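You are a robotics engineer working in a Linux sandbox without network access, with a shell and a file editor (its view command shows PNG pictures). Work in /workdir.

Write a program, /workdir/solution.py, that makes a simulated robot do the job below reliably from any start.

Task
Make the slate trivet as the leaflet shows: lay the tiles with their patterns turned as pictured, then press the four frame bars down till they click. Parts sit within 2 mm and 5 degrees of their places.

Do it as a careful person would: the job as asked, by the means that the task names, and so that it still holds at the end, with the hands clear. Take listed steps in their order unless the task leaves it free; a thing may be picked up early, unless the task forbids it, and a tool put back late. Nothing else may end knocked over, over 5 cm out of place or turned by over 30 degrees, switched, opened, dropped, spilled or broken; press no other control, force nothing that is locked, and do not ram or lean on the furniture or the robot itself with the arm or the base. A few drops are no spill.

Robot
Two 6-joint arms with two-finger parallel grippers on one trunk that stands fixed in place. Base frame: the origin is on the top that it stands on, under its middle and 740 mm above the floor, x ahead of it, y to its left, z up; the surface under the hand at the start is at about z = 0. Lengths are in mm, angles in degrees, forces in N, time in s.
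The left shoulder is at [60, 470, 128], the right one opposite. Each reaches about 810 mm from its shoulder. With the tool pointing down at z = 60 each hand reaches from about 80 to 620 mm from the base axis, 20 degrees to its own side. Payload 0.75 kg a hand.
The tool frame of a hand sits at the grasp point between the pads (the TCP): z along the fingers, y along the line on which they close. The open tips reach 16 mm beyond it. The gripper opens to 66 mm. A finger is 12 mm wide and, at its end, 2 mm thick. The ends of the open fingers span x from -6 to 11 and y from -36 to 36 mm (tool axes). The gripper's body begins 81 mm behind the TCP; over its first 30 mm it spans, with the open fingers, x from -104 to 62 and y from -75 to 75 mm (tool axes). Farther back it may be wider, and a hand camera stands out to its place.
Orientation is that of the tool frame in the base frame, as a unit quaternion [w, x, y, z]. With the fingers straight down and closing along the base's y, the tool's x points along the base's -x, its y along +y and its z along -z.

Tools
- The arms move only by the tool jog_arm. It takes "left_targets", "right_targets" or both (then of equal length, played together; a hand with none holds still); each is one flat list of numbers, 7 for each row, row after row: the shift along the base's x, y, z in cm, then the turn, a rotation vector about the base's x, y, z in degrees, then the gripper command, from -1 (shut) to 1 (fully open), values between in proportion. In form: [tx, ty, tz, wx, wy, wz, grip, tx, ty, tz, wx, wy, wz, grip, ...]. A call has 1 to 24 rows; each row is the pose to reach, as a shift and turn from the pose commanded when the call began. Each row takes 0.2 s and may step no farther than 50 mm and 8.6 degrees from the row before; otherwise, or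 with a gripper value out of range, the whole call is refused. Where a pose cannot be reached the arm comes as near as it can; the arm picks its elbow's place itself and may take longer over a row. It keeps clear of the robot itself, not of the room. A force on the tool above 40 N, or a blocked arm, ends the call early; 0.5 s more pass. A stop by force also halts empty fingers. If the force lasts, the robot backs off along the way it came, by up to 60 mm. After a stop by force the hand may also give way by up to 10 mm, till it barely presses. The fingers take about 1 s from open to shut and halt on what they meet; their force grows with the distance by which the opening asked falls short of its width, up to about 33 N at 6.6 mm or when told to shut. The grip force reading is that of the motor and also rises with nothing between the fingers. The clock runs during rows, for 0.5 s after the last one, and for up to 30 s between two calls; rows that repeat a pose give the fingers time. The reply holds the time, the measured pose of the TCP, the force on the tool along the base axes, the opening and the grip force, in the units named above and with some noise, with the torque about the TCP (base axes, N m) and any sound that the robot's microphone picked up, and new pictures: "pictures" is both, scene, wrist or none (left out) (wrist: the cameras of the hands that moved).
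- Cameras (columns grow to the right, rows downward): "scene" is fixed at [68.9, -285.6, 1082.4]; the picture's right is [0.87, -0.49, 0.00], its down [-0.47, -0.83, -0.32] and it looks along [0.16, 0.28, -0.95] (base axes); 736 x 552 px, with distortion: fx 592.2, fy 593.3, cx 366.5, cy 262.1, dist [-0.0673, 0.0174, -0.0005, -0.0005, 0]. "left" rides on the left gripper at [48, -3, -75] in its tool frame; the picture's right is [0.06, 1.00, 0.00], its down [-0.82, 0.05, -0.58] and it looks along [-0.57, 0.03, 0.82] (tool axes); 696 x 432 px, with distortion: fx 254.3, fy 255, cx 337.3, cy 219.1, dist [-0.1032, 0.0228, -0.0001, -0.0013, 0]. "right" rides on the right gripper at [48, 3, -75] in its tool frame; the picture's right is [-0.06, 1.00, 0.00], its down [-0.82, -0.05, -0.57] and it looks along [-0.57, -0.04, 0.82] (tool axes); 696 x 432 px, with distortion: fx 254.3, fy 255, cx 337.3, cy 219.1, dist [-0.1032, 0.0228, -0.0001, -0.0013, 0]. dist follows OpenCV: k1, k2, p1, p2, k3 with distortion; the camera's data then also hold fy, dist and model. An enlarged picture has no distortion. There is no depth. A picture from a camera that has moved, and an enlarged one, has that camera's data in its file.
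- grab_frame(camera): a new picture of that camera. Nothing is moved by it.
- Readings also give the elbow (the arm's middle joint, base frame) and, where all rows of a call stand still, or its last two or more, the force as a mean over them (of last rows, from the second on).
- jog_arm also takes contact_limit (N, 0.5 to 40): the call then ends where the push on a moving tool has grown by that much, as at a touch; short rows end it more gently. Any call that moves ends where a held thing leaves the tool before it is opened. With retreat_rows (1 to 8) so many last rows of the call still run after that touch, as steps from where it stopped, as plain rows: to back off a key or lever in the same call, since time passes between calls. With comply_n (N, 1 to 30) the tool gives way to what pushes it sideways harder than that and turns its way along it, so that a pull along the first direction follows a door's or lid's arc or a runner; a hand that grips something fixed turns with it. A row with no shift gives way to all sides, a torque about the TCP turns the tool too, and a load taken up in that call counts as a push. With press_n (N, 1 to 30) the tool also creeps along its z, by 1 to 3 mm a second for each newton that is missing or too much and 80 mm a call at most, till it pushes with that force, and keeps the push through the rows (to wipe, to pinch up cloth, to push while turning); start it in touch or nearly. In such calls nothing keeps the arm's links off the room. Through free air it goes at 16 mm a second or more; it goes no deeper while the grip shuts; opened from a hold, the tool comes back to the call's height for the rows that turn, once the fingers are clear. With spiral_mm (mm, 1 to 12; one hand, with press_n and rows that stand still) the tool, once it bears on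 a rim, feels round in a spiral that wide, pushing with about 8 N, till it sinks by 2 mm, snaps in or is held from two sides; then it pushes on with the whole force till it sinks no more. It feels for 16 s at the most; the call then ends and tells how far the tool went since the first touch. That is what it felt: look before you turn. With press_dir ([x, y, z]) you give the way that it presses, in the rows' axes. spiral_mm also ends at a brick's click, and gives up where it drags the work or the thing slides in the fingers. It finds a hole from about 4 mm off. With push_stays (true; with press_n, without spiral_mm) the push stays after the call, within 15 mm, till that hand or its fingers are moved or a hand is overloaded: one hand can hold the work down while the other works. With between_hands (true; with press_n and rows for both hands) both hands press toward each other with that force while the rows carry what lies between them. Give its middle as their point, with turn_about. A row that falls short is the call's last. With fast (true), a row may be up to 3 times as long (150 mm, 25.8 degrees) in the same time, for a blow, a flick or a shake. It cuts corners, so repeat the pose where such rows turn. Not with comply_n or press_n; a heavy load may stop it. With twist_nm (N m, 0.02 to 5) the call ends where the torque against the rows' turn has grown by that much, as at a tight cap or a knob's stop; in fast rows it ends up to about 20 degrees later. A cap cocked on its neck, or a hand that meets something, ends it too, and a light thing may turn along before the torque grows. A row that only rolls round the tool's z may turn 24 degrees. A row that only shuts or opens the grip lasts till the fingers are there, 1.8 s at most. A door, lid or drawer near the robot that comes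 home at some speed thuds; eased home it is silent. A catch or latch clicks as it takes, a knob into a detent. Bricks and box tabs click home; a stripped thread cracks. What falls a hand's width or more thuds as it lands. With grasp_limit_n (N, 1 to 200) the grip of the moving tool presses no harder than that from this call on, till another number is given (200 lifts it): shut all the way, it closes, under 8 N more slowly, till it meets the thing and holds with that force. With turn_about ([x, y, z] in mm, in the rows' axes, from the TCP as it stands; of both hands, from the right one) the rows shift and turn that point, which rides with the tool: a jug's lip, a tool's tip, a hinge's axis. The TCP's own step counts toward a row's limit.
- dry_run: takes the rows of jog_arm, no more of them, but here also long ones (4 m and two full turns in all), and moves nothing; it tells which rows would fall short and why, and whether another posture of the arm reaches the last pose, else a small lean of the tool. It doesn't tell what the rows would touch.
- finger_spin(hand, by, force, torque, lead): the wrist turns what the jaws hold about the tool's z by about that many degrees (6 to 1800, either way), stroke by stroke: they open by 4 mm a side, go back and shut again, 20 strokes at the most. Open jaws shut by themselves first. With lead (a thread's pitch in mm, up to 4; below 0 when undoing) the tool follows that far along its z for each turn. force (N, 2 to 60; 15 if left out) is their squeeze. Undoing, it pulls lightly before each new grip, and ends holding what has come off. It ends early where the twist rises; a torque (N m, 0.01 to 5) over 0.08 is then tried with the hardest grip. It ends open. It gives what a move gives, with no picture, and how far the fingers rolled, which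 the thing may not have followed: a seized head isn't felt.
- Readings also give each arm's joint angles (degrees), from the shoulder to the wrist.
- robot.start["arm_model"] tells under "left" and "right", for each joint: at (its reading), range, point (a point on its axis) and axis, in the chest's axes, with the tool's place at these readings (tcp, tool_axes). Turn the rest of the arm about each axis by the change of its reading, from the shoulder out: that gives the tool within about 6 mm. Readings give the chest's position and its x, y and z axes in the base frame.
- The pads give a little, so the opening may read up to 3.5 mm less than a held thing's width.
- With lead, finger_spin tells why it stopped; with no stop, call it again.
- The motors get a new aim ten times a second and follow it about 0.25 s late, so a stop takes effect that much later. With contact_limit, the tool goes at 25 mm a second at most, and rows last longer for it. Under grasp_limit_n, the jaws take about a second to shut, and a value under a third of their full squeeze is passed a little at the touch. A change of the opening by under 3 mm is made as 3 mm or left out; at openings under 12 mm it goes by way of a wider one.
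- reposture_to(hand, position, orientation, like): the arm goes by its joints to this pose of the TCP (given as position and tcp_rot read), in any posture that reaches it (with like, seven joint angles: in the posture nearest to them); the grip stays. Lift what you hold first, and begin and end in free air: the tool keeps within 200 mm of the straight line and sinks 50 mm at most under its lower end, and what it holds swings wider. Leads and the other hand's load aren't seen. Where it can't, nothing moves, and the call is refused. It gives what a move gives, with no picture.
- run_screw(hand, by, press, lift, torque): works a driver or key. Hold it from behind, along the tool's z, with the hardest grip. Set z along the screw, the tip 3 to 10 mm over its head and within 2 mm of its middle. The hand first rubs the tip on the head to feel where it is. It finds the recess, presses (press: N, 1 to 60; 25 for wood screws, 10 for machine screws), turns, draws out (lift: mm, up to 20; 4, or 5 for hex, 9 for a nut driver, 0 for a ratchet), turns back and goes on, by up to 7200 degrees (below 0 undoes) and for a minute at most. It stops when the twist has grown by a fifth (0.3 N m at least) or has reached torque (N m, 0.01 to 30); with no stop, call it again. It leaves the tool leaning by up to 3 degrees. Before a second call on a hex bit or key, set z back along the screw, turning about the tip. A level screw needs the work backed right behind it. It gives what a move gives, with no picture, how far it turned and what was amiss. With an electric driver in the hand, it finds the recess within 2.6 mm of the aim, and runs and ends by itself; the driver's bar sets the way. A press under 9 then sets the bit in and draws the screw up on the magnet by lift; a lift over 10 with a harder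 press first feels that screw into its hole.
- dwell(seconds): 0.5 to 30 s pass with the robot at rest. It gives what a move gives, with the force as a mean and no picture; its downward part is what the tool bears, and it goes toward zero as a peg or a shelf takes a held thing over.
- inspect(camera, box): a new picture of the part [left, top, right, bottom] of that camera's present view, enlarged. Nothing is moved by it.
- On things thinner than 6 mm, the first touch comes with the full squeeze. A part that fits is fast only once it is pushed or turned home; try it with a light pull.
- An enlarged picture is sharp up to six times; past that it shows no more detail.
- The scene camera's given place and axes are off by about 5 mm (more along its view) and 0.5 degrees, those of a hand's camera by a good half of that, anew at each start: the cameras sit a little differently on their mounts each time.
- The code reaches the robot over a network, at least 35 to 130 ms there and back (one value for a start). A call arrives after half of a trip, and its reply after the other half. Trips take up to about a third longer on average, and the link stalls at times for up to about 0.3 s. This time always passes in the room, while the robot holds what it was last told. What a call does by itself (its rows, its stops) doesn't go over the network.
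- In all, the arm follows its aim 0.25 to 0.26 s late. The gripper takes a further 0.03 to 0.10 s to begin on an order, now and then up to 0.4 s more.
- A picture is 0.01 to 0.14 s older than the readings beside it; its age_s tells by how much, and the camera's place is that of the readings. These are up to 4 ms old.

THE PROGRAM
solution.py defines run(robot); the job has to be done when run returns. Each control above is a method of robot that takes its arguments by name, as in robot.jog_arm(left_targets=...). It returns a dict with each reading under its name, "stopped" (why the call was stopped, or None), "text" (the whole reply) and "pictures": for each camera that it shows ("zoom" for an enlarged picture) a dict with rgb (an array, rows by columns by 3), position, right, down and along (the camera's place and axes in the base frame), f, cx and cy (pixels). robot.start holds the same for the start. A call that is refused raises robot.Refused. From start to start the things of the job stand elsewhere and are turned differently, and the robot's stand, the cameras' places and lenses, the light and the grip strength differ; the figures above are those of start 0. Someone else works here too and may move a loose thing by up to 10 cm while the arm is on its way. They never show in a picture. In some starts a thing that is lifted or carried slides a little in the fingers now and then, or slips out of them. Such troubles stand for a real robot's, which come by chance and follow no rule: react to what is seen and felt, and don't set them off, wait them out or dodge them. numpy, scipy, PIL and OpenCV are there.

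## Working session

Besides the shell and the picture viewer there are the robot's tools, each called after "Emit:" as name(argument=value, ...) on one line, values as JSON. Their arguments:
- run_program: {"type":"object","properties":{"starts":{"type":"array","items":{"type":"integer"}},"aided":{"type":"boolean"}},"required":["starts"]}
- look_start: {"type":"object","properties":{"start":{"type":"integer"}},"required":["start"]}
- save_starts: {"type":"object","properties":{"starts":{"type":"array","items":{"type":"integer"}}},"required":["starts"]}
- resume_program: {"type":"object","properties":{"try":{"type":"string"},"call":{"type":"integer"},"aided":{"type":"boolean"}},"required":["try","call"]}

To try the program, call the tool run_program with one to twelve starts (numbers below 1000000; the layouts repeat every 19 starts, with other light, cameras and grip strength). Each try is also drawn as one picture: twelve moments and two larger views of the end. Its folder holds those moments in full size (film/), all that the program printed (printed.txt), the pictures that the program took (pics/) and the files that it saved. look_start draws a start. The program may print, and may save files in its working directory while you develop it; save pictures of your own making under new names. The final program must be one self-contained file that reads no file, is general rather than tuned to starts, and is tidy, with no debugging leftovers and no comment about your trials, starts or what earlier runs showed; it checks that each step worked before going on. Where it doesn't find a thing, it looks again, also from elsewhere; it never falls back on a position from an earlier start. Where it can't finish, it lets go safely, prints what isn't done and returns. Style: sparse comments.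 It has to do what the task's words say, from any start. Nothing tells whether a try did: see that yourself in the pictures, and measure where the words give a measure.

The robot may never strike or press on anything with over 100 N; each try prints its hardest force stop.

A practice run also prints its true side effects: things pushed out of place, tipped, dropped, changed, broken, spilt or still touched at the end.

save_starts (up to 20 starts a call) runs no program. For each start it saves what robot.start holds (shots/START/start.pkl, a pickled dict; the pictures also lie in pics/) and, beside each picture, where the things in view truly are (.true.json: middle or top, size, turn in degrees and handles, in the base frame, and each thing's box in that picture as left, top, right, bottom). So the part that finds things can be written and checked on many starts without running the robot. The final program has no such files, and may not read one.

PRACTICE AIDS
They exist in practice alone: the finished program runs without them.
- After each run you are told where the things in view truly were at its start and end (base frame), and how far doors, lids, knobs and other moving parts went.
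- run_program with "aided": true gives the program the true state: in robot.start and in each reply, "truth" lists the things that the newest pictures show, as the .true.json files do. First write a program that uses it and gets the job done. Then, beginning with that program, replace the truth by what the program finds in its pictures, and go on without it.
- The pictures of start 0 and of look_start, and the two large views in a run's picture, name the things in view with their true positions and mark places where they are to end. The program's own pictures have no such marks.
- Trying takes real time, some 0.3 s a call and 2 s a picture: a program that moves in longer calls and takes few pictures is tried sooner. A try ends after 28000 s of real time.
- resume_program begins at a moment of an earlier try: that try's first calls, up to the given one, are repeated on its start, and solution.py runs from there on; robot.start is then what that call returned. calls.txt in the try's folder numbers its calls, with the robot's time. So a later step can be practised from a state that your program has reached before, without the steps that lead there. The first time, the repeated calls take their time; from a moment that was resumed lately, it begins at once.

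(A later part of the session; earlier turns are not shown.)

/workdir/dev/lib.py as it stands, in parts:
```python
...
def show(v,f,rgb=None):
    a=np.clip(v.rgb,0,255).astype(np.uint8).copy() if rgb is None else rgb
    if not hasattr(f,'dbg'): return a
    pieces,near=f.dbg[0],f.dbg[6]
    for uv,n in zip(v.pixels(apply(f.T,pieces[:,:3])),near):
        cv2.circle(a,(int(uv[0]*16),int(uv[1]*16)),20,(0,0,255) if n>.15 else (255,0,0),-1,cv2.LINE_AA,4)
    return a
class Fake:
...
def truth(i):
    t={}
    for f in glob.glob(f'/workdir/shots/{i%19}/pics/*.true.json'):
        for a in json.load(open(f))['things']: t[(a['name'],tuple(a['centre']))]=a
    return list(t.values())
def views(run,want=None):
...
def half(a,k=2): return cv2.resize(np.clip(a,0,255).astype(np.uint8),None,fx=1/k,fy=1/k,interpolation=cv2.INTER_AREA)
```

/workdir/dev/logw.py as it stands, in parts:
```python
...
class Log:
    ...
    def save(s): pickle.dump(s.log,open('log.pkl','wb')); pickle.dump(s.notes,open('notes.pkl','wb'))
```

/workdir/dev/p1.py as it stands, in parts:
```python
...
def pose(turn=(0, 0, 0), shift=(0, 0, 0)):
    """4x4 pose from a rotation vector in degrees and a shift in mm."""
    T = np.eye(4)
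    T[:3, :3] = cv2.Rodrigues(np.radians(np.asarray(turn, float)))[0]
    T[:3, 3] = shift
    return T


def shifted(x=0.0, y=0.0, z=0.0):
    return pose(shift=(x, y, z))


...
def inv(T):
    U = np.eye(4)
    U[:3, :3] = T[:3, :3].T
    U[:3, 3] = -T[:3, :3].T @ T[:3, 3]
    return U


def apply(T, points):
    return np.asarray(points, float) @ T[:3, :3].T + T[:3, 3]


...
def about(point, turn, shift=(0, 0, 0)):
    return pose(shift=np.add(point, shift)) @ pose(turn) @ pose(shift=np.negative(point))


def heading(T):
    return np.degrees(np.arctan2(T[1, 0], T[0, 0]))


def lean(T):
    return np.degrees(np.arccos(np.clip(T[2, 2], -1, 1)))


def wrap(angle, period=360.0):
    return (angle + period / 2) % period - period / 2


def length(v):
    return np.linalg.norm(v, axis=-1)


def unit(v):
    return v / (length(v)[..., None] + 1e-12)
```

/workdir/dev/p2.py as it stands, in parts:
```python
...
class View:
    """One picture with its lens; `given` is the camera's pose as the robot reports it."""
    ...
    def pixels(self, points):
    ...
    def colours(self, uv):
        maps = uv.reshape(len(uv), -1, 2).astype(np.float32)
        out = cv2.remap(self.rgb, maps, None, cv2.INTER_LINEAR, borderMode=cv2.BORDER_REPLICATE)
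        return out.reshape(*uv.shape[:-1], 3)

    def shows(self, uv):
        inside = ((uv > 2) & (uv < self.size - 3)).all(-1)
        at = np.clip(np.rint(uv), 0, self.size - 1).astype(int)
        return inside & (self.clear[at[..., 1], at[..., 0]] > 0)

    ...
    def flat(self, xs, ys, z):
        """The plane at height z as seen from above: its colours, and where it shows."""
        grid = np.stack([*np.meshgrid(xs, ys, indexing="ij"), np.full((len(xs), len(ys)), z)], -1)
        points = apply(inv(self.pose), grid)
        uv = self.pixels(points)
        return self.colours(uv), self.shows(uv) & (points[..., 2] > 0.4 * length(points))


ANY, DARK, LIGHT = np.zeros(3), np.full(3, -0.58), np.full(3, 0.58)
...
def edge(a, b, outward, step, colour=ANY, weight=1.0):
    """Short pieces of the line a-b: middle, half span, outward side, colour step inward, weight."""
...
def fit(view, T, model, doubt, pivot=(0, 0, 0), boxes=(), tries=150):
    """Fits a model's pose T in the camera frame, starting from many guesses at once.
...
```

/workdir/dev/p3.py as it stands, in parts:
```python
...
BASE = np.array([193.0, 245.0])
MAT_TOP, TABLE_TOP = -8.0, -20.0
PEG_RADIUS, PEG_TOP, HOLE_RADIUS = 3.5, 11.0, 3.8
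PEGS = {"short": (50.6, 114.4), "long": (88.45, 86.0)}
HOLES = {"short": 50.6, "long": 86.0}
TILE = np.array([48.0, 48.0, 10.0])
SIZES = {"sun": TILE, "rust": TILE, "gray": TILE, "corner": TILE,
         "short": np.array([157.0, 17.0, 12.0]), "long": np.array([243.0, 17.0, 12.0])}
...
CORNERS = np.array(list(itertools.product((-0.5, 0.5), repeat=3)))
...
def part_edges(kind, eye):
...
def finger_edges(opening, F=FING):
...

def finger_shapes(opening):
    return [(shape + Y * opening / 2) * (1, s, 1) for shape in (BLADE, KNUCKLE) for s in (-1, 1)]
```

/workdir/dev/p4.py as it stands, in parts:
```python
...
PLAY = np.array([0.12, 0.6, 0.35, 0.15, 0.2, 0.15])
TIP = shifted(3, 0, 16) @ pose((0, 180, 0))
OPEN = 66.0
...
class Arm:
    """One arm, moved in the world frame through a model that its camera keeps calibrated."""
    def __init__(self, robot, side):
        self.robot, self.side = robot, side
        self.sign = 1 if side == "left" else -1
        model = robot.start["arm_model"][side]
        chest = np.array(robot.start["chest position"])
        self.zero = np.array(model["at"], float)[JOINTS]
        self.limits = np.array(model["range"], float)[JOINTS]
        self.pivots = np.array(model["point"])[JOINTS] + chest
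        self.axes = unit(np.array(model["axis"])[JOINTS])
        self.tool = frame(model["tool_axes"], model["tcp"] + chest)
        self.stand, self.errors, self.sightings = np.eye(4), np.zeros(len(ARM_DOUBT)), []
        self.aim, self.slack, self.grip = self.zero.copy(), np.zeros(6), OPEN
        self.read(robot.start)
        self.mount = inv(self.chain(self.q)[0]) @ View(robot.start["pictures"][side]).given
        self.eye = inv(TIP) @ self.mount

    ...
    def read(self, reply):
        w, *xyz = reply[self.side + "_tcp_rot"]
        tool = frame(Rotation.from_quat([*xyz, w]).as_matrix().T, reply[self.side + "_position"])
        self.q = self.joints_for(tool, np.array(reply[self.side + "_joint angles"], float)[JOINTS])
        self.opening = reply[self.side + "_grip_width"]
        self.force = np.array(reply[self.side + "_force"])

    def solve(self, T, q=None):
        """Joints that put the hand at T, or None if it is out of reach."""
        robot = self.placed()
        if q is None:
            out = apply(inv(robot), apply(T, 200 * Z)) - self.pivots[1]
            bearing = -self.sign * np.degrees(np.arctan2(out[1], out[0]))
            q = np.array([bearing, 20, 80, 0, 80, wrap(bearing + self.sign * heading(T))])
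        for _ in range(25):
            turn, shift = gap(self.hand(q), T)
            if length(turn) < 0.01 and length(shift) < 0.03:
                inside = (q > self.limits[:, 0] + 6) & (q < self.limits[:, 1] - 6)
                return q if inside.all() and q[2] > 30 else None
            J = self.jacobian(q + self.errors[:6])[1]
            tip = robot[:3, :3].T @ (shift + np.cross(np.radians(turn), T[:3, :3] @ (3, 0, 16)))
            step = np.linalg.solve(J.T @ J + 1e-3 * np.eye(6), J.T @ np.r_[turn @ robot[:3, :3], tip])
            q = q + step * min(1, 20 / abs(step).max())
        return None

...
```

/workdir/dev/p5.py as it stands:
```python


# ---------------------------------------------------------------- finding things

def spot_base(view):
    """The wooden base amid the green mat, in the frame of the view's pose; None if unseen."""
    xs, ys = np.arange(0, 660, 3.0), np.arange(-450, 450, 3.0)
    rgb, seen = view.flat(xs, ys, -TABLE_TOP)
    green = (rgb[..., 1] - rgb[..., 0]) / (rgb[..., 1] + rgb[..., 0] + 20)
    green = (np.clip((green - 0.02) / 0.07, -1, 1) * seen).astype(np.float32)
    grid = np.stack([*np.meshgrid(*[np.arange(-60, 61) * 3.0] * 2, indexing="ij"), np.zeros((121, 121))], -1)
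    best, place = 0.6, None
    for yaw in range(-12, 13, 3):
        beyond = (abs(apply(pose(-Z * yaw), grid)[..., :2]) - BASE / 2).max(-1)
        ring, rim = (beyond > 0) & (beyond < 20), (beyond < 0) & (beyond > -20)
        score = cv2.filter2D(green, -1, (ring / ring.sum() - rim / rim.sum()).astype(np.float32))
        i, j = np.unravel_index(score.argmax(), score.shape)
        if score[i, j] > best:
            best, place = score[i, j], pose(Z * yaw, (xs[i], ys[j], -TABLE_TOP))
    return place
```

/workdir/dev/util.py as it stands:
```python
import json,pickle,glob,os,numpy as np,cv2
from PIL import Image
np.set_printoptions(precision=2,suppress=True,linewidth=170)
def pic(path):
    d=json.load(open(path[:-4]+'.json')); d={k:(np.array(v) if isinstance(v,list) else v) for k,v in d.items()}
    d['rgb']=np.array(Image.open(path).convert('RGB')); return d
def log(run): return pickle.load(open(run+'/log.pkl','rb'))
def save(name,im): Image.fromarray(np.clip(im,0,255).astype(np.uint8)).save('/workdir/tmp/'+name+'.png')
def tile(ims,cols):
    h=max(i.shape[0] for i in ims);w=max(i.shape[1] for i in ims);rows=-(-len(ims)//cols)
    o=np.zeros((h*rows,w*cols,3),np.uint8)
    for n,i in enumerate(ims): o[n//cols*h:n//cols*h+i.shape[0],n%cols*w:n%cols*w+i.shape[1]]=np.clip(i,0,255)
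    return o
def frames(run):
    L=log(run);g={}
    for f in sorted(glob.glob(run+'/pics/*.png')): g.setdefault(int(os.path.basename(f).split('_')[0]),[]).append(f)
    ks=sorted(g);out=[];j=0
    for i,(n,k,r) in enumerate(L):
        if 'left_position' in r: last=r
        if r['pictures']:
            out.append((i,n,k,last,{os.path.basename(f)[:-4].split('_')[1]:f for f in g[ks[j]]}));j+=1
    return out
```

View /workdir/tmp/a.png

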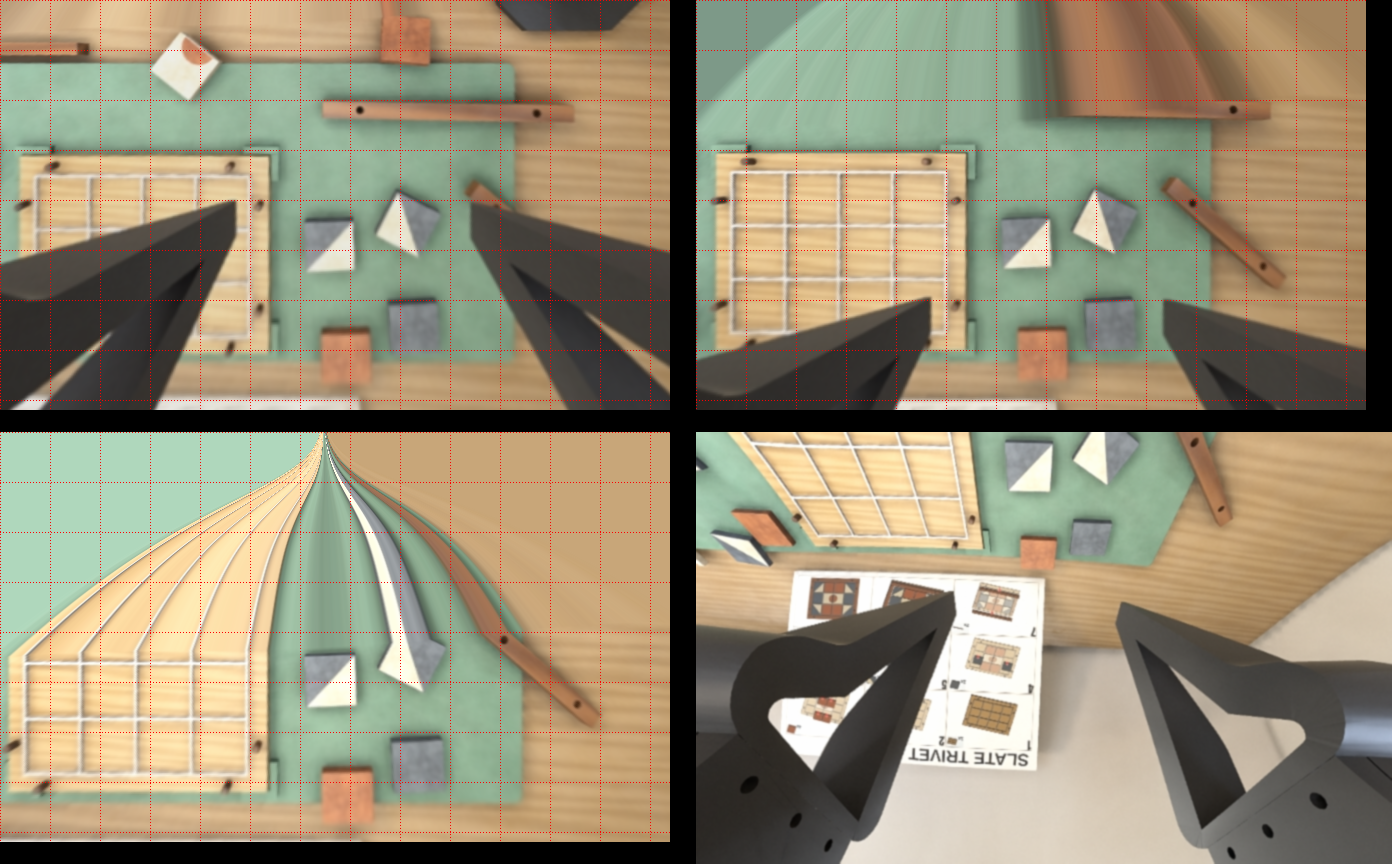

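```bash
cd /workdir/dev; python3 - <<'E'
s=open('p3.py').read()
i=s.index('FING = ');j=s.index('BLADE = ')
s=s[:i]+'''def finger_edges(opening):
    found = []
    for s in (-1, 1):
        far, near = np.array([5.03, s * opening / 2, 0]), np.array([-5.03, s * opening / 2, 0])
        outer = near + s * 1.1 * Y
        up_far, up_outer = np.array([0.263, s * 0.051, 1]), np.array([-0.208, s * 0.415, 1])
        found += [edge(near + 0.8 * X, far - 0.8 * X, -Z, 2.4, DARK, 2.0),
                  edge(far + up_far, far + 16 * up_far, X, 3, DARK),
                  edge(outer + up_outer, outer + 19 * up_outer, -X - Z, 3, DARK)]
    return np.vstack(found)


BLADE = np.array([(-5, 0, 0), (5, 0, 0), (-5, 1.2, 0), (5, 1.2, 0),
                  (-17, 25, 57), (-17, 3, 57), (20, 2.8, 56), (20, 25, 56)], float)
KNUCKLE = np.array([(-19, 6, 58), (-21, 38, 59), (-8, 60, 76), (20, 2.8, 56), (18, 4, 85), (18, 60, 85)])


'''+s[s.index('def finger_shapes'):]
s=s.replace('MAT_TOP, TABLE_TOP = -8.0, -20.0','MAT_TOP, TABLE_TOP = -10.0, -22.0')
open('p3.py','w').write(s)
s=open('p4.py').read().replace('shifted(3, 0, 16)','shifted(3.5, 0, 16)').replace('(3, 0, 16)))','TIP[:3, 3] * (1, 1, 1)))').replace(' * (1, 1, 1)','');open('p4.py','w').write(s)
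from lib import *
from scipy.optimize import least_squares
v=views('10',['survey'])[9];v0=View(Fake(0).start['pictures']['scene'])
f=fit(v0,inv(v0.given)@shifted(365,-10,22),base_edges,[.5,.5,.5,15,15,5],tries=800);print(f.support,(v0.given@f.T)[:3,3])
def res(p):
    xb,zb,xt,zt,yl,yr=p
    a=v.pixels(apply(shifted(z=0)@inv(shifted(z=-2)@v.pose),[(xb,yr,zb),(xb,yl,zb),(xt,yl,zt)]))-[(97,140),(349,147),(342,337)]
    b=v0.pixels(apply(f.T,[(xt,yl,zt),(xt,yr,zt),(xb,yr,zb)]))-[(519,15),(670,209),(546,299)]
    return np.r_[a.ravel(),b.ravel()]
r=least_squares(res,[150,-20,300,200,200,-200]);print(r.x,r.fun)
v=views('10',['survey'])[0];P=v.n['placed']
v.pose=inv(P)@v.pose
xs=np.arange(-100,260,1.);ys=np.arange(-100,620,1.);rgb,_=v.flat(xs,ys,10);rgb[::50,::3]=(255,0,0);rgb[::3,::50]=(255,0,0)
s=Fake(5).start['pictures']['scene']['rgb'][100:460,120:620];s2=Fake(2).start['pictures']['scene']['rgb']
save('a',tile([rgb,cv2.resize(s2,None,fx=.8,fy=.8)],2))
E
```

```text
0.7214611872146118 [368.98 -11.13   8.97]
[ 140.82   -1.08  283.13  249.26  215.   -190.98] [-0.53 -1.21  3.13 -0.64  2.15  3.2   2.92  6.41 -0.26  0.1   2.02 -1.95]
```

View /workdir/tmp/a.png

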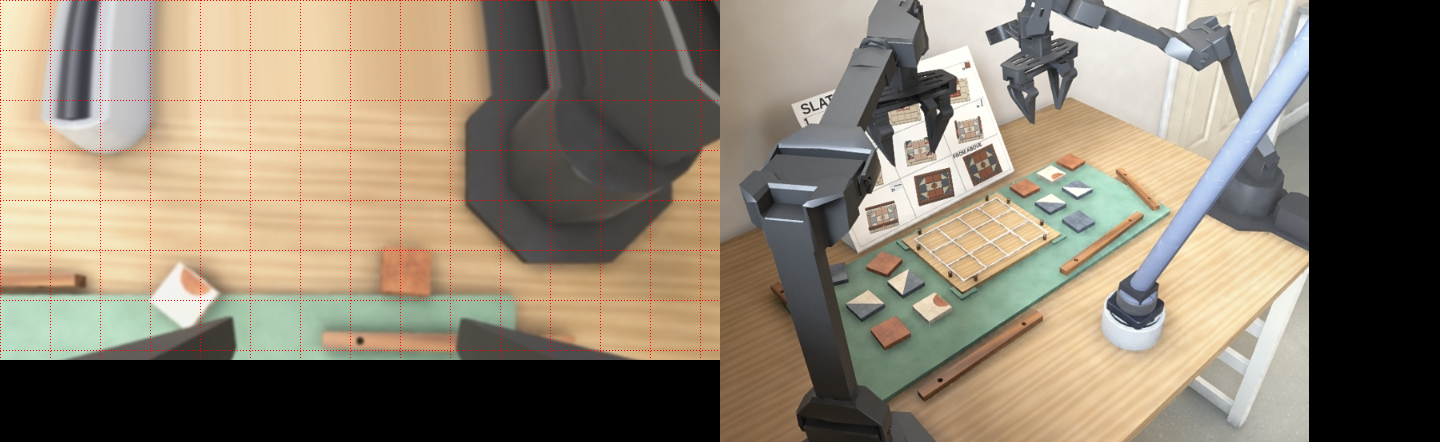

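```bash
cd /workdir/dev; python3 - <<'E'
s=open('p3.py').read()
s=s.replace('''PEG_RADIUS,''','''MAT = np.array([(-187.0, -364.0), (112.0, 364.0)])
PEG_RADIUS,''',1)
open('p3.py','w').write(s)
E
cat >> p5.py <<'E'


class Part:
    """A tile or a bar. A sun's half disc lies at its +x, a corner's cream at its +x +y."""

    def __init__(self, kind, T, score=0.0):
        self.kind, self.T, self.score, self.size = kind, T, score, SIZES[kind]
        self.place = None

    def box(self):
        return self.T, self.size


def tones(rgb):
    """Redness, yellowness and lightness."""
    log = np.log(rgb + 8)
    return np.stack([log[..., 0] - log[..., 1], log[..., 1] - log[..., 2], log.mean(-1)], -1)


def read_pattern(view, T):
    """The kind of the tile at T, and T turned to match its pattern; None if it is no tile."""
    x, y = (a.ravel() for a in np.meshgrid(*[np.linspace(-20, 20, 17)] * 2))
    best, result = 1.0, None
    for quarter in range(4):
        turned = T @ pose(Z * 90 * quarter)
        uv = view.pixels(apply(inv(view.pose) @ turned, np.stack([x, y, 0 * x + TILE[2] / 2], 1)))
        tone, seen = tones(view.colours(uv)), view.shows(uv)
        disc = np.hypot(x - 24, y)
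        for kind, one, other, channel, least in (("corner", x + y > 4, x + y < -4, 2, 0.25),
                                                 ("sun", disc < 11, disc > 18, 0, 0.16)):
            one, other = tone[one & seen], tone[other & seen]
            if len(one) < 8 or len(other) < 8:
                continue
            contrast = (np.percentile(one[:, channel], 15) - np.percentile(other[:, channel], 85)) / least
            if contrast > best and abs(np.median(other[:, 0]) - 0.02) < 0.17:
                best, result = contrast, (kind, turned)
    if result or seen.sum() < 60:
        return result
    low, high = np.percentile(tone[seen], (8, 92), axis=0)
    if low[0] > 0.3:
        return "rust", T
    if low[0] > -0.16 and high[0] < 0.13 and high[1] < 0.07 and high[2] - low[2] < 0.5 and low[2] > 3.9:
        return "gray", T
    return None


def measure(view, kind, T, doubt, others=(), tries=150):
    """Fits a part near the world pose T; the result is a world pose too."""
    into = inv(view.pose)
    found = fit(view, into @ T, lambda eye: part_edges(kind, eye), doubt,
                boxes=[(into @ other.T, other.size) for other in others], tries=tries)
    found.T = view.pose @ found.T
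    return found


def resting_poses(kind, xy, yaw):
    """The ways in which a part seen at xy may lie: flat, on its side, or over the mat's edge."""
    size, flat = SIZES[kind], pose(Z * yaw, (*xy, 0))
    outside = np.r_[xy - np.clip(xy, MAT[0] + 14, MAT[1] - 14), 0]
    floors = [0.0 if (abs(xy) < BASE / 2 + 10).all() else MAT_TOP] * int(length(outside) < 26)
    floors += [TABLE_TOP] * int(length(outside) > 16)
    poses = [shifted(z=z + size[2] / 2) @ flat for z in floors]
    if kind in HOLES:
        poses += [shifted(z=z + size[1] / 2) @ flat @ pose(X * 90) for z in floors]
    if 0 < length(outside) < (85 if kind in HOLES else 50):
        hinge = unit(np.cross(Z, outside))
        turns = [hinge * 14, hinge * 26]
        if kind in HOLES:
            along, across = flat[:3, 0], flat[:3, 1]
            turns = [across * np.sign(across @ hinge) * a + along * np.sign(along @ hinge) * b
                     for a, b in ((7, 0), (4, 14), (2, 30))]
        poses += [about((*xy, MAT_TOP + 2), turn) @ shifted(z=MAT_TOP + 2) @ flat for turn in turns]
    return poses


def identify(view, kinds, xy, yaw, others=(), spread=4.0):
    """The part of one of these kinds that the view shows at about xy, or None."""
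    best = None
    for kind in kinds:
        doubt = (8, 3, 2, spread * 1.5, spread, spread) if kind in HOLES else (5, 5, 6, spread, spread, 3)
        for T in resting_poses(kind, np.asarray(xy, float), yaw):
            found = measure(view, kind, T, doubt, others)
            found = measure(view, kind, found.T, np.multiply(doubt, 0.5), others, 40)
            named = (kind, found.T) if kind in HOLES else read_pattern(view, found.T)
            merit = found.support + 0.2 * found.score / max(found.pieces, 1)
            if named and found.support > 0.7 and found.pieces > 14 and TABLE_TOP - 4 < found.T[2, 3] < 35:
                if best is None or merit > best.score:
                    best = Part(*named, merit)
    return best


def off_limits(points, robot):
    """Where, on the table, the leaflet and the robot's own feet stand."""
    own = apply(inv(robot), points)[..., :2]
    return ((length(own) < 58) | (length(abs(own) - (60, 470)) < 112) | (own[..., 0] < 20)
            | (abs(own[..., 1]) > 580) | (points[..., 0] > 230)
            | (points[..., 0] > 146) & (abs(points[..., 1]) < 225))


def proposals(views, robot, known=()):
    """Where colours that are neither mat nor wood hint at parts: (kinds, xy, yaw) each."""
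    step, level = 1.5, -4.0
    xs, ys = np.arange(-400, 240, step), np.arange(-660, 660, step)
    grid = np.stack([*np.meshgrid(xs, ys, indexing="ij"), np.full((len(xs), len(ys)), level)], -1)
    free = ~off_limits(grid, robot)
    on_mat = ((grid[..., :2] > MAT[0]) & (grid[..., :2] < MAT[1])).all(-1)
    wooden = free & (~on_mat | (abs(grid[..., :2]) < BASE / 2).all(-1))
    best = np.zeros(free.shape)
    odd, red = np.zeros((2, *free.shape), np.uint8)
    for view in views:
        rgb, seen = view.flat(xs, ys, level)
        tone = tones(rgb)
        plain = wooden & seen & (abs(tone[..., 0] - 0.2) < 0.12)
        wood = np.median(tone[plain], 0) if plain.sum() > 500 else np.array([0.2, 0.35, 5.2])
        redness, yellowness = tone[..., 0] - wood[0], tone[..., 1] - wood[1]
        steep = -unit(grid - view.pose[:3, 3])[..., 2] * (seen & free)
        use = steep > best
        best[use] = steep[use]
        red[use] = (redness > 0.085)[use]
        odd[use] = ((redness > 0.085) | (redness > -0.35) & (yellowness < -0.17))[use]
    for part in known:
        outline = (apply(part.T, CORNERS * (part.size + 3))[:, 1::-1] - (ys[0], xs[0])) / step
        for mask in (odd, red):
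            cv2.fillConvexPoly(mask, cv2.convexHull(np.rint(outline).astype(np.int32)), 0)

    def disc(diameter):
        return cv2.getStructuringElement(cv2.MORPH_ELLIPSE, (int(diameter / step) | 1,) * 2)

    def world(column, row):
        return np.array([xs[0] + row * step, ys[0] + column * step])

    odd = cv2.morphologyEx(cv2.morphologyEx(odd, cv2.MORPH_CLOSE, disc(4)), cv2.MORPH_OPEN, disc(8))
    filled = cv2.filter2D(odd.astype(np.float32), -1, disc(56) / disc(56).sum())
    filled *= cv2.filter2D(odd.astype(np.float32), -1, disc(34) / disc(34).sum()) > 0.85
    smooth = cv2.GaussianBlur(odd.astype(np.float32), (0, 0), 2)
    slope = cv2.Sobel(smooth, -1, 0, 1) + 1j * cv2.Sobel(smooth, -1, 1, 0)
    hints, thin = [], red & odd
    while filled.max() > 0.55 and len(hints) < 30:
        row, column = np.unravel_index(filled.argmax(), filled.shape)
        near = slope[max(row - 22, 0):row + 23, max(column - 22, 0):column + 23]
        hints.append((["rust"], world(column, row), np.degrees(np.angle((near ** 4).sum())) / 4))
        cv2.circle(filled, (int(column), int(row)), int(38 / step), 0, -1)
    thin &= 1 - cv2.dilate(cv2.morphologyEx(odd, cv2.MORPH_OPEN, disc(36)), disc(18))
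    thin = cv2.morphologyEx(thin, cv2.MORPH_CLOSE, disc(12))
    for contour in cv2.findContours(thin, cv2.RETR_EXTERNAL, cv2.CHAIN_APPROX_NONE)[0]:
        middle, (a, b), angle = cv2.minAreaRect(contour)
        reach = max(a, b) * step
        if reach > 90:
            kinds = ["long"] * (reach > 175 or reach < 140) + ["short"] * (reach < 200)
            hints.append((kinds, world(*middle), 90 - angle if a > b else -angle))
    proposals.dbg = (odd, thin, best)  # DEV
    return hints


def parts_in(views, robot, known=()):
    """All parts, besides the known ones, that these views show."""
    parts = []
    for kinds, xy, yaw in proposals(views, robot, known):
        outline = apply(pose(Z * yaw, (*xy, -4)), np.vstack([CORNERS * s for s in (0.4, 0.8, 1.2)]) * SIZES[kinds[0]])

        def worth(view):
            share = view.shows(view.pixels(apply(inv(view.pose), outline))).mean()
            return share and 4 * share + unit(view.pose[:3, 3] - outline.mean(0))[2]

        for view in sorted(filter(worth, views), key=worth, reverse=True)[:2]:
            part = identify(view, kinds, xy, yaw, known)
            if part and all(length(part.T[:3, 3] - other.T[:3, 3]) > 9 for other in [*parts, *known]):
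                parts.append(part)
            if part:
                break
    return parts
E
cat >> lib.py <<'E'
NAMES={'corner tile':'corner','rust tile':'rust','gray tile':'gray','half sun tile':'sun','long frame bar':'long','short frame bar':'short'}
E
python3 - <<'E'
from lib import *
import time
V=[v for v in views('10',['survey']) if v.dist is None]
for v in V: v.pose=shifted(z=0)@v.pose
t=time.time();H=proposals(V,V[0].n['placed']);print(time.time()-t);[print(h) for h in H]
odd,thin,best=proposals.dbg;save('a',np.stack([odd*255,thin*255,best*120],-1))
t=time.time();P=parts_in(V,V[0].n['placed']);print(time.time()-t)
for p in P:
    c=p.T[:3,3]+(381,50,22);t=min(truth(6),key=lambda t:length(t['centre']-c))
    print(p.kind,NAMES[t['name']],round(p.score,2),c-t['centre'],round(wrap(heading(p.T)-t['yaw'])),round(lean(p.T)),t['tilt'])
E
```

```text
0.6900339126586914
(['rust'], array([  71. , -181.5]), np.float32(0.23235744))
(['rust'], array([ -89.5, -186. ]), np.float32(-1.8766469))
(['rust'], array([ -16., -216.]), np.float32(12.123164))
(['rust'], array([ 71. , 262.5]), np.float32(3.399361))
(['rust'], array([-29.5, 256.5]), np.float32(-27.091152))
(['rust'], array([ 105.5, -249. ]), np.float32(-8.639541))
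(['rust'], array([101. , 196.5]), np.float32(0.82561135))
(['rust'], array([-209.5,  255. ]), np.float32(-3.2547383))
(['rust'], array([-10., 180.]), np.float32(2.4443684))
(['rust'], array([ 131. , -277.5]), np.float32(-0.18590353))
(['rust'], array([ -91., -252.]), np.float32(-3.1643393))
(['short'], array([-17.73, 376.03]), 47.91083526611328)
(['long'], array([-138.25,  318.  ]), -90.0)
(['long', 'short'], array([-200.5, -159. ]), -90.0)
2.682206392288208
rust rust 1.27 [-0.08 -3.02 -0.99] 90 1 0
gray gray 1.25 [-0.38 -4.09 -1.99] 90 0 0
corner corner 1.27 [ 0.31 -5.02 -2.17] 0 0 0
gray gray 1.26 [ 0.23  0.92 -1.27] 90 2 0
corner corner 1.31 [-0.71  1.55 -2.44] 0 3 0
corner corner 0.91 [ 0.31 -3.5  -0.8 ] 0 1 0
rust rust 1.28 [ 1.26  0.71 -1.44] -91 1 0
rust rust 1.23 [-1.35  0.42 -1.58] 90 15 16
corner corner 1.3 [-0.21  0.45 -3.83] 0 2 0
corner corner 0.94 [ 18.45 -23.29 -15.39] 10 10 0
short short 1.22 [-0.56  2.65 -1.06] 89 9 9
long long 0.87 [-2.27 33.9   2.06] -180 96 0
short long 1.16 [-2.59 29.56  2.42] 0 84 90
```

View /workdir/tmp/a.png

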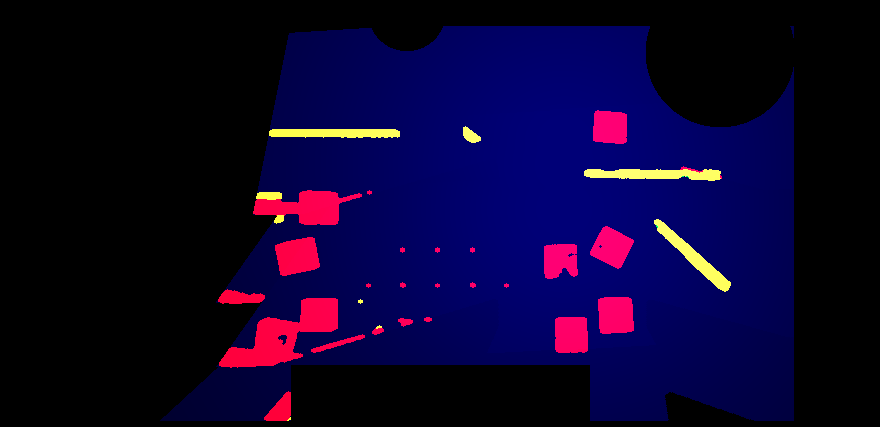

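```bash
cd /workdir/dev; python3 - <<'E'
from lib import *
S={};ims=[]
for i in range(19):
    rb=Fake(i);B=spot_base(View(rb.start['pictures']['scene']))
    for h in('left','right'):
        a=Arm(rb,h);v=View(rb.start['pictures'][h]);v.clear[165:]=0
        T=tones(v.rgb)[:165];ok=(abs(T[...,0]-.2)<.12)&(T[...,2]>4.5);wood=np.median(T[ok],0);mat=np.median(T[T[...,0]<-.12],0)
        S.setdefault('wood_abs',[]).append(wood);S.setdefault('mat_abs',[]).append(mat);S.setdefault('mat',[]).append(mat-wood)
        for t in json.load(open(glob.glob(f'../shots/{i}/pics/*{h}.true.json')[0]))['things']:
            l,tp,r,b=t['box'];k=NAMES[t['name']]
            if b>160 or tp<3 or l<3 or r>692 or r-l<15: continue
            x,y=(l+r)//2,(tp+b)//2;w,hh=(r-l)//4,(b-tp)//4;c=T[y-hh:y+hh+1,x-w:x+w+1].reshape(-1,3)
            if k in('rust','gray'): val={k:np.median(c,0)}
            elif k in HOLES: val={'bar':np.median(T[y-1:y+2,x-1:x+2].reshape(-1,3),0)}
            else:
                o=np.argsort(c[:,2]);val={'cream':np.median(c[o[-len(o)//4:]],0)}
            for kk,vv in val.items(): S.setdefault(kk,[]).append(vv-wood);S.setdefault(kk+'_abs',[]).append(vv)
for k in sorted(S): print(k,len(S[k]),*np.percentile(S[k],(0,10,50,90,100),axis=0).T)
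V=[v for v in views('10',['survey']) if v.dist is None]
for v in V[2:4]:
    T=tones(v.rgb);ims+=[np.repeat((T[...,c:c+1]-o)*400+128,3,2) for c,o in((0,.2),(1,.3))]
save('a',half(tile(ims,2),1.3))
E
```

```text
Traceback (most recent call last):
  File "<stdin>", line 10, in <module>
KeyError: 'box'
```

View /workdir/tmp/a.png

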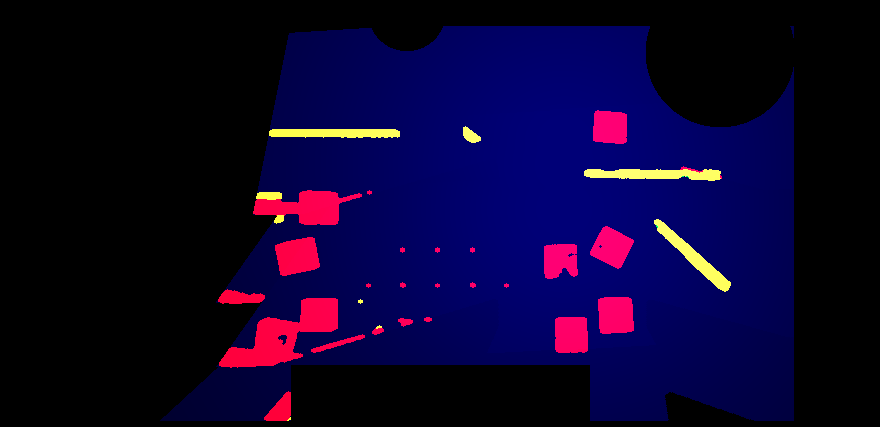

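```bash
cd /workdir/dev; python3 - <<'E'
from lib import *
S={};ims=[]
for i in range(19):
    rb=Fake(i)
    for h in('left','right'):
        v=View(rb.start['pictures'][h])
        T=tones(v.rgb)[:165];ok=(abs(T[...,0]-.2)<.12)&(T[...,2]>4.5);wood=np.median(T[ok],0);mat=np.median(T[T[...,0]<-.12],0)
        S.setdefault('wood_abs',[]).append(wood);S.setdefault('mat_abs',[]).append(mat);S.setdefault('mat',[]).append(mat-wood)
        for t in json.load(open(glob.glob(f'../shots/{i}/pics/*{h}.true.json')[0]))['things']:
            if 'box' not in t: continue
            l,tp,r,b=t['box'];k=NAMES[t['name']]
            if b>160 or tp<3 or l<3 or r>692 or r-l<15: continue
            x,y=(l+r)//2,(tp+b)//2;w,hh=(r-l)//4,(b-tp)//4;c=T[y-hh:y+hh+1,x-w:x+w+1].reshape(-1,3)
            if k in('rust','gray'): val={k:np.median(c,0)}
            elif k in HOLES: val={'bar':np.median(T[y-1:y+2,x-1:x+2].reshape(-1,3),0)}
            else:
                o=np.argsort(c[:,2]);val={'cream':np.median(c[o[-len(o)//4:]],0)}
            for kk,vv in val.items(): S.setdefault(kk,[]).append(vv-wood);S.setdefault(kk+'_abs',[]).append(vv)
for k in sorted(S): print(k,len(S[k]),*np.nanpercentile(S[k],(0,10,50,90,100),axis=0).T)
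V=[v for v in views('10',['survey']) if v.dist is None]
for v in V[2:4]:
    T=tones(v.rgb);ims+=[np.repeat((T[...,c:c+1]-o)*400+128,3,2) for c,o in((0,.2),(1,.3))]
save('a',half(tile(ims,2),1.3))
E
```

```text
bar 6 [0.06 0.09 0.15 0.16 0.16] [-0.07 -0.04  0.02  0.05  0.06] [-0.36 -0.36 -0.31 -0.03  0.07]
bar_abs 6 [0.23 0.23 0.34 0.37 0.37] [0.23 0.24 0.34 0.4  0.4 ] [4.6  4.65 4.88 5.26 5.31]
cream 69 [-0.23 -0.2  -0.16 -0.12 -0.07] [-0.35 -0.29 -0.21 -0.16 -0.13] [0.07 0.21 0.33 0.5  0.81]
cream_abs 69 [-0.03 -0.    0.01  0.07  0.11] [-0.01  0.    0.09  0.15  0.19] [5.28 5.38 5.51 5.57 5.57]
gray 17 [-0.3  -0.25 -0.2  -0.17 -0.14] [-0.42 -0.36 -0.32 -0.3  -0.3 ] [-0.35 -0.27 -0.19  0.11  0.39]
gray_abs 17 [-0.12 -0.07 -0.05  0.02  0.04] [-0.14 -0.08 -0.03 -0.01  0.01] [4.77 4.91 5.06 5.21 5.4 ]
mat 38 [-0.42 -0.38 -0.36 -0.32 -0.29] [-0.19 -0.15 -0.14 -0.12 -0.11] [-0.24 -0.17 -0.1   0.1   0.26]
mat_abs 38 [-0.25 -0.21 -0.17 -0.14 -0.12] [0.06 0.13 0.16 0.21 0.23] [4.85 4.95 5.11 5.29 5.4 ]
rust 32 [0.05 0.17 0.23 0.26 0.32] [-0.1   0.01  0.05  0.08  0.11] [-0.52 -0.29 -0.16 -0.01  0.14]
rust_abs 32 [0.23 0.36 0.4  0.45 0.49] [0.18 0.3  0.36 0.41 0.43] [4.67 4.87 5.03 5.2  5.3 ]
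wood_abs 38 [0.11 0.13 0.18 0.22 0.25] [0.19 0.27 0.3  0.35 0.38] [4.73 4.99 5.2  5.32 5.37]
```

View /workdir/tmp/a.png

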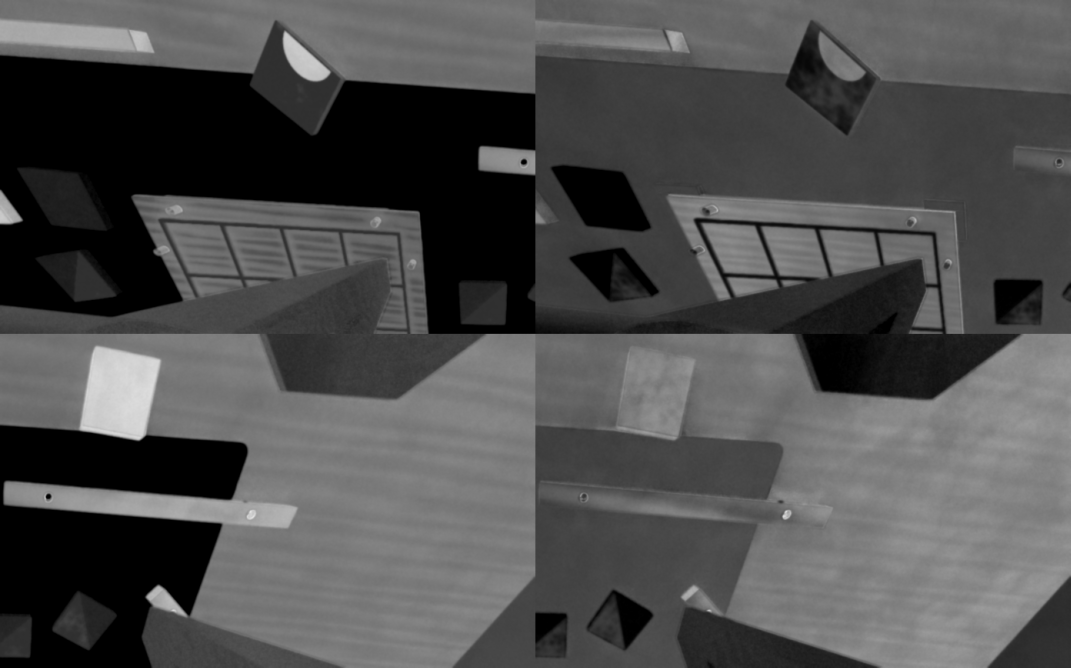

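```bash
cd /workdir/dev; python3 - <<'E'
s=open('p5.py').read()
i=s.index("        plain = wooden");j=s.index("    for part in known:")
s=s[:i]+'''        wood = typical(tone[~on_mat & free & seen], (0.19, 0.32), 0.1)
        mat = typical(tone[green & seen], wood - (0.37, 0.14), 0.1)
        redness, yellowness = tone[..., 0] - wood[0], tone[..., 1] - wood[1]
        reddish = (redness > 0) & (redness - 0.5 * yellowness > 0.075) | green & (redness > -0.04)
        pale = (tone[..., 0] > mat[0] + 0.075) & (redness + 0.5 * yellowness < -0.14)
        steep = -unit(grid - view.pose[:3, 3])[..., 2] * (seen & free)
        use = steep > best
        best[use], red[use], odd[use] = steep[use], reddish[use], (reddish | pale)[use]
'''+s[j:]
s=s.replace('''    wooden = free & (~on_mat | (abs(grid[..., :2]) < BASE / 2).all(-1))
    best = np.zeros(free.shape)
''','''    green = (cv2.erode(on_mat.astype(np.uint8), np.ones((17, 17))) > 0) & (abs(grid[..., :2]) > BASE / 2 + 14).any(-1)
    best = np.full(free.shape, 0.55)
''')
s=s.replace('''def proposals(''','''def typical(tone, expected, within):
    near = tone[abs(tone[:, 0] - expected[0]) < within, :2]
    return np.median(near, 0) if len(near) > 300 else np.asarray(expected)


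def proposals(''')
s=s.replace("if low[0] > 0.3:","if low[0] > 0.26:")
open('p5.py','w').write(s)
E
cat > s1.py <<'E'
from lib import *
import time,sys
ims=[]
for run in sys.argv[1:]:
    d=glob.glob(f'/workdir/runs/{int(run):03d}_*')[0];start=int(d.split('start')[1])
    V=[v for v in views(run,['survey']) if v.dist is None][:16];R=V[0].n['placed']
    t=time.time();P=parts_in(V,R);print(run,start,len(P),'time',round(time.time()-t,1))
    odd,thin,best=proposals.dbg;ims.append(np.stack([odd*255,thin*255,best*120],-1))
    tr=truth(start);off=np.median([min((t['centre']-p.T[:3,3] for t in tr),key=length) for p in P],0);print('offset',off,-R[:3,3]);used=[]
    for p in P:
        c=p.T[:3,3]+off;t=min(tr,key=lambda t:length(t['centre']-c));used.append(t);e=c-t['centre']
        dy=wrap(heading(p.T)-t['yaw']-90*(p.kind=='short'),{'sun':360,'corner':360,'rust':90,'gray':90}.get(p.kind,180))
        if p.kind!=NAMES[t['name']] or length(e)>6 or abs(min(lean(p.T),180-lean(p.T))-t['tilt'])>5 or p.score<1.05 or abs(wrap(dy,90))>4: print('  ',p.kind,NAMES[t['name']],t['centre'],round(p.score,2),e,round(dy),round(lean(p.T)),t['tilt'])
        elif p.kind in('sun','corner'): print(p.kind[0],round(dy/90)%4,end=' ')
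    print('missed',[(t['name'],t['centre']) for t in tr if t not in used])
save('a',half(tile(ims,2),1.25))
E
python3 s1.py 10
```

```text
10 6 13 time 2.6
offset [195.83  47.45  17.49] [381.93  50.3   20.02]
   rust gray [293.0, -130.0, 17.0] 1.27 [-25.25  -5.57  -5.5 ] 2 1 0
   rust corner [373.0, 230.0, 17.0] 1.28 [-74.87  14.22  -6.  ] -2 1 0
   gray long [181.0, -141.0, 8.0] 1.25 [-73.56   4.37   2.51] -3 0 90
   corner long [181.0, -141.0, 8.0] 1.27 [  0.   -29.25   2.58] 101 0 90
   gray long [242.0, 344.0, 18.0] 1.26 [ 26.09 -33.61  -6.85] 4 2 0
   sun sun [198.0, 89.0, 17.0] 1.24 [-186.43   -3.87   -5.26] 0 1 0
   corner rust [172.0, 305.0, 11.0] 1.31 [-5.88  0.   -0.95] -22 3 16
   corner rust [172.0, 305.0, 11.0] 1.3 [ 15.63 -77.1   -2.36] 97 2 16
   rust rust [172.0, 305.0, 11.0] 1.23 [-186.52   -2.13   -6.1 ] 0 15 16
   corner rust [293.0, -212.0, 17.0] 1.26 [ 9.88 13.61 -5.17] 167 1 0
   short long [242.0, 344.0, 18.0] 1.24 [-62.41  82.06  -9.24] 51 8 0
   long rust [172.0, 305.0, 11.0] 1.35 [-116.51   37.31    1.69] 4 5 16
   short long [181.0, -141.0, 8.0] 1.16 [-187.76   27.01   -2.09] 90 84 90
missed [('corner tile', [488.0, -195.0, 17.0]), ('gray tile', [453.0, 312.0, 17.0]), ('half sun tile', [492.0, -307.0, 17.0]), ('corner tile', [366.0, -163.0, 17.0]), ('rust tile', [482.0, 246.0, 17.0]), ('rust tile', [453.0, -130.0, 17.0]), ('corner tile', [352.0, 306.0, 17.0]), ('short frame bar', [365.0, 425.0, 16.0]), ('short frame bar', [389.0, -382.0, 8.0])]
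```

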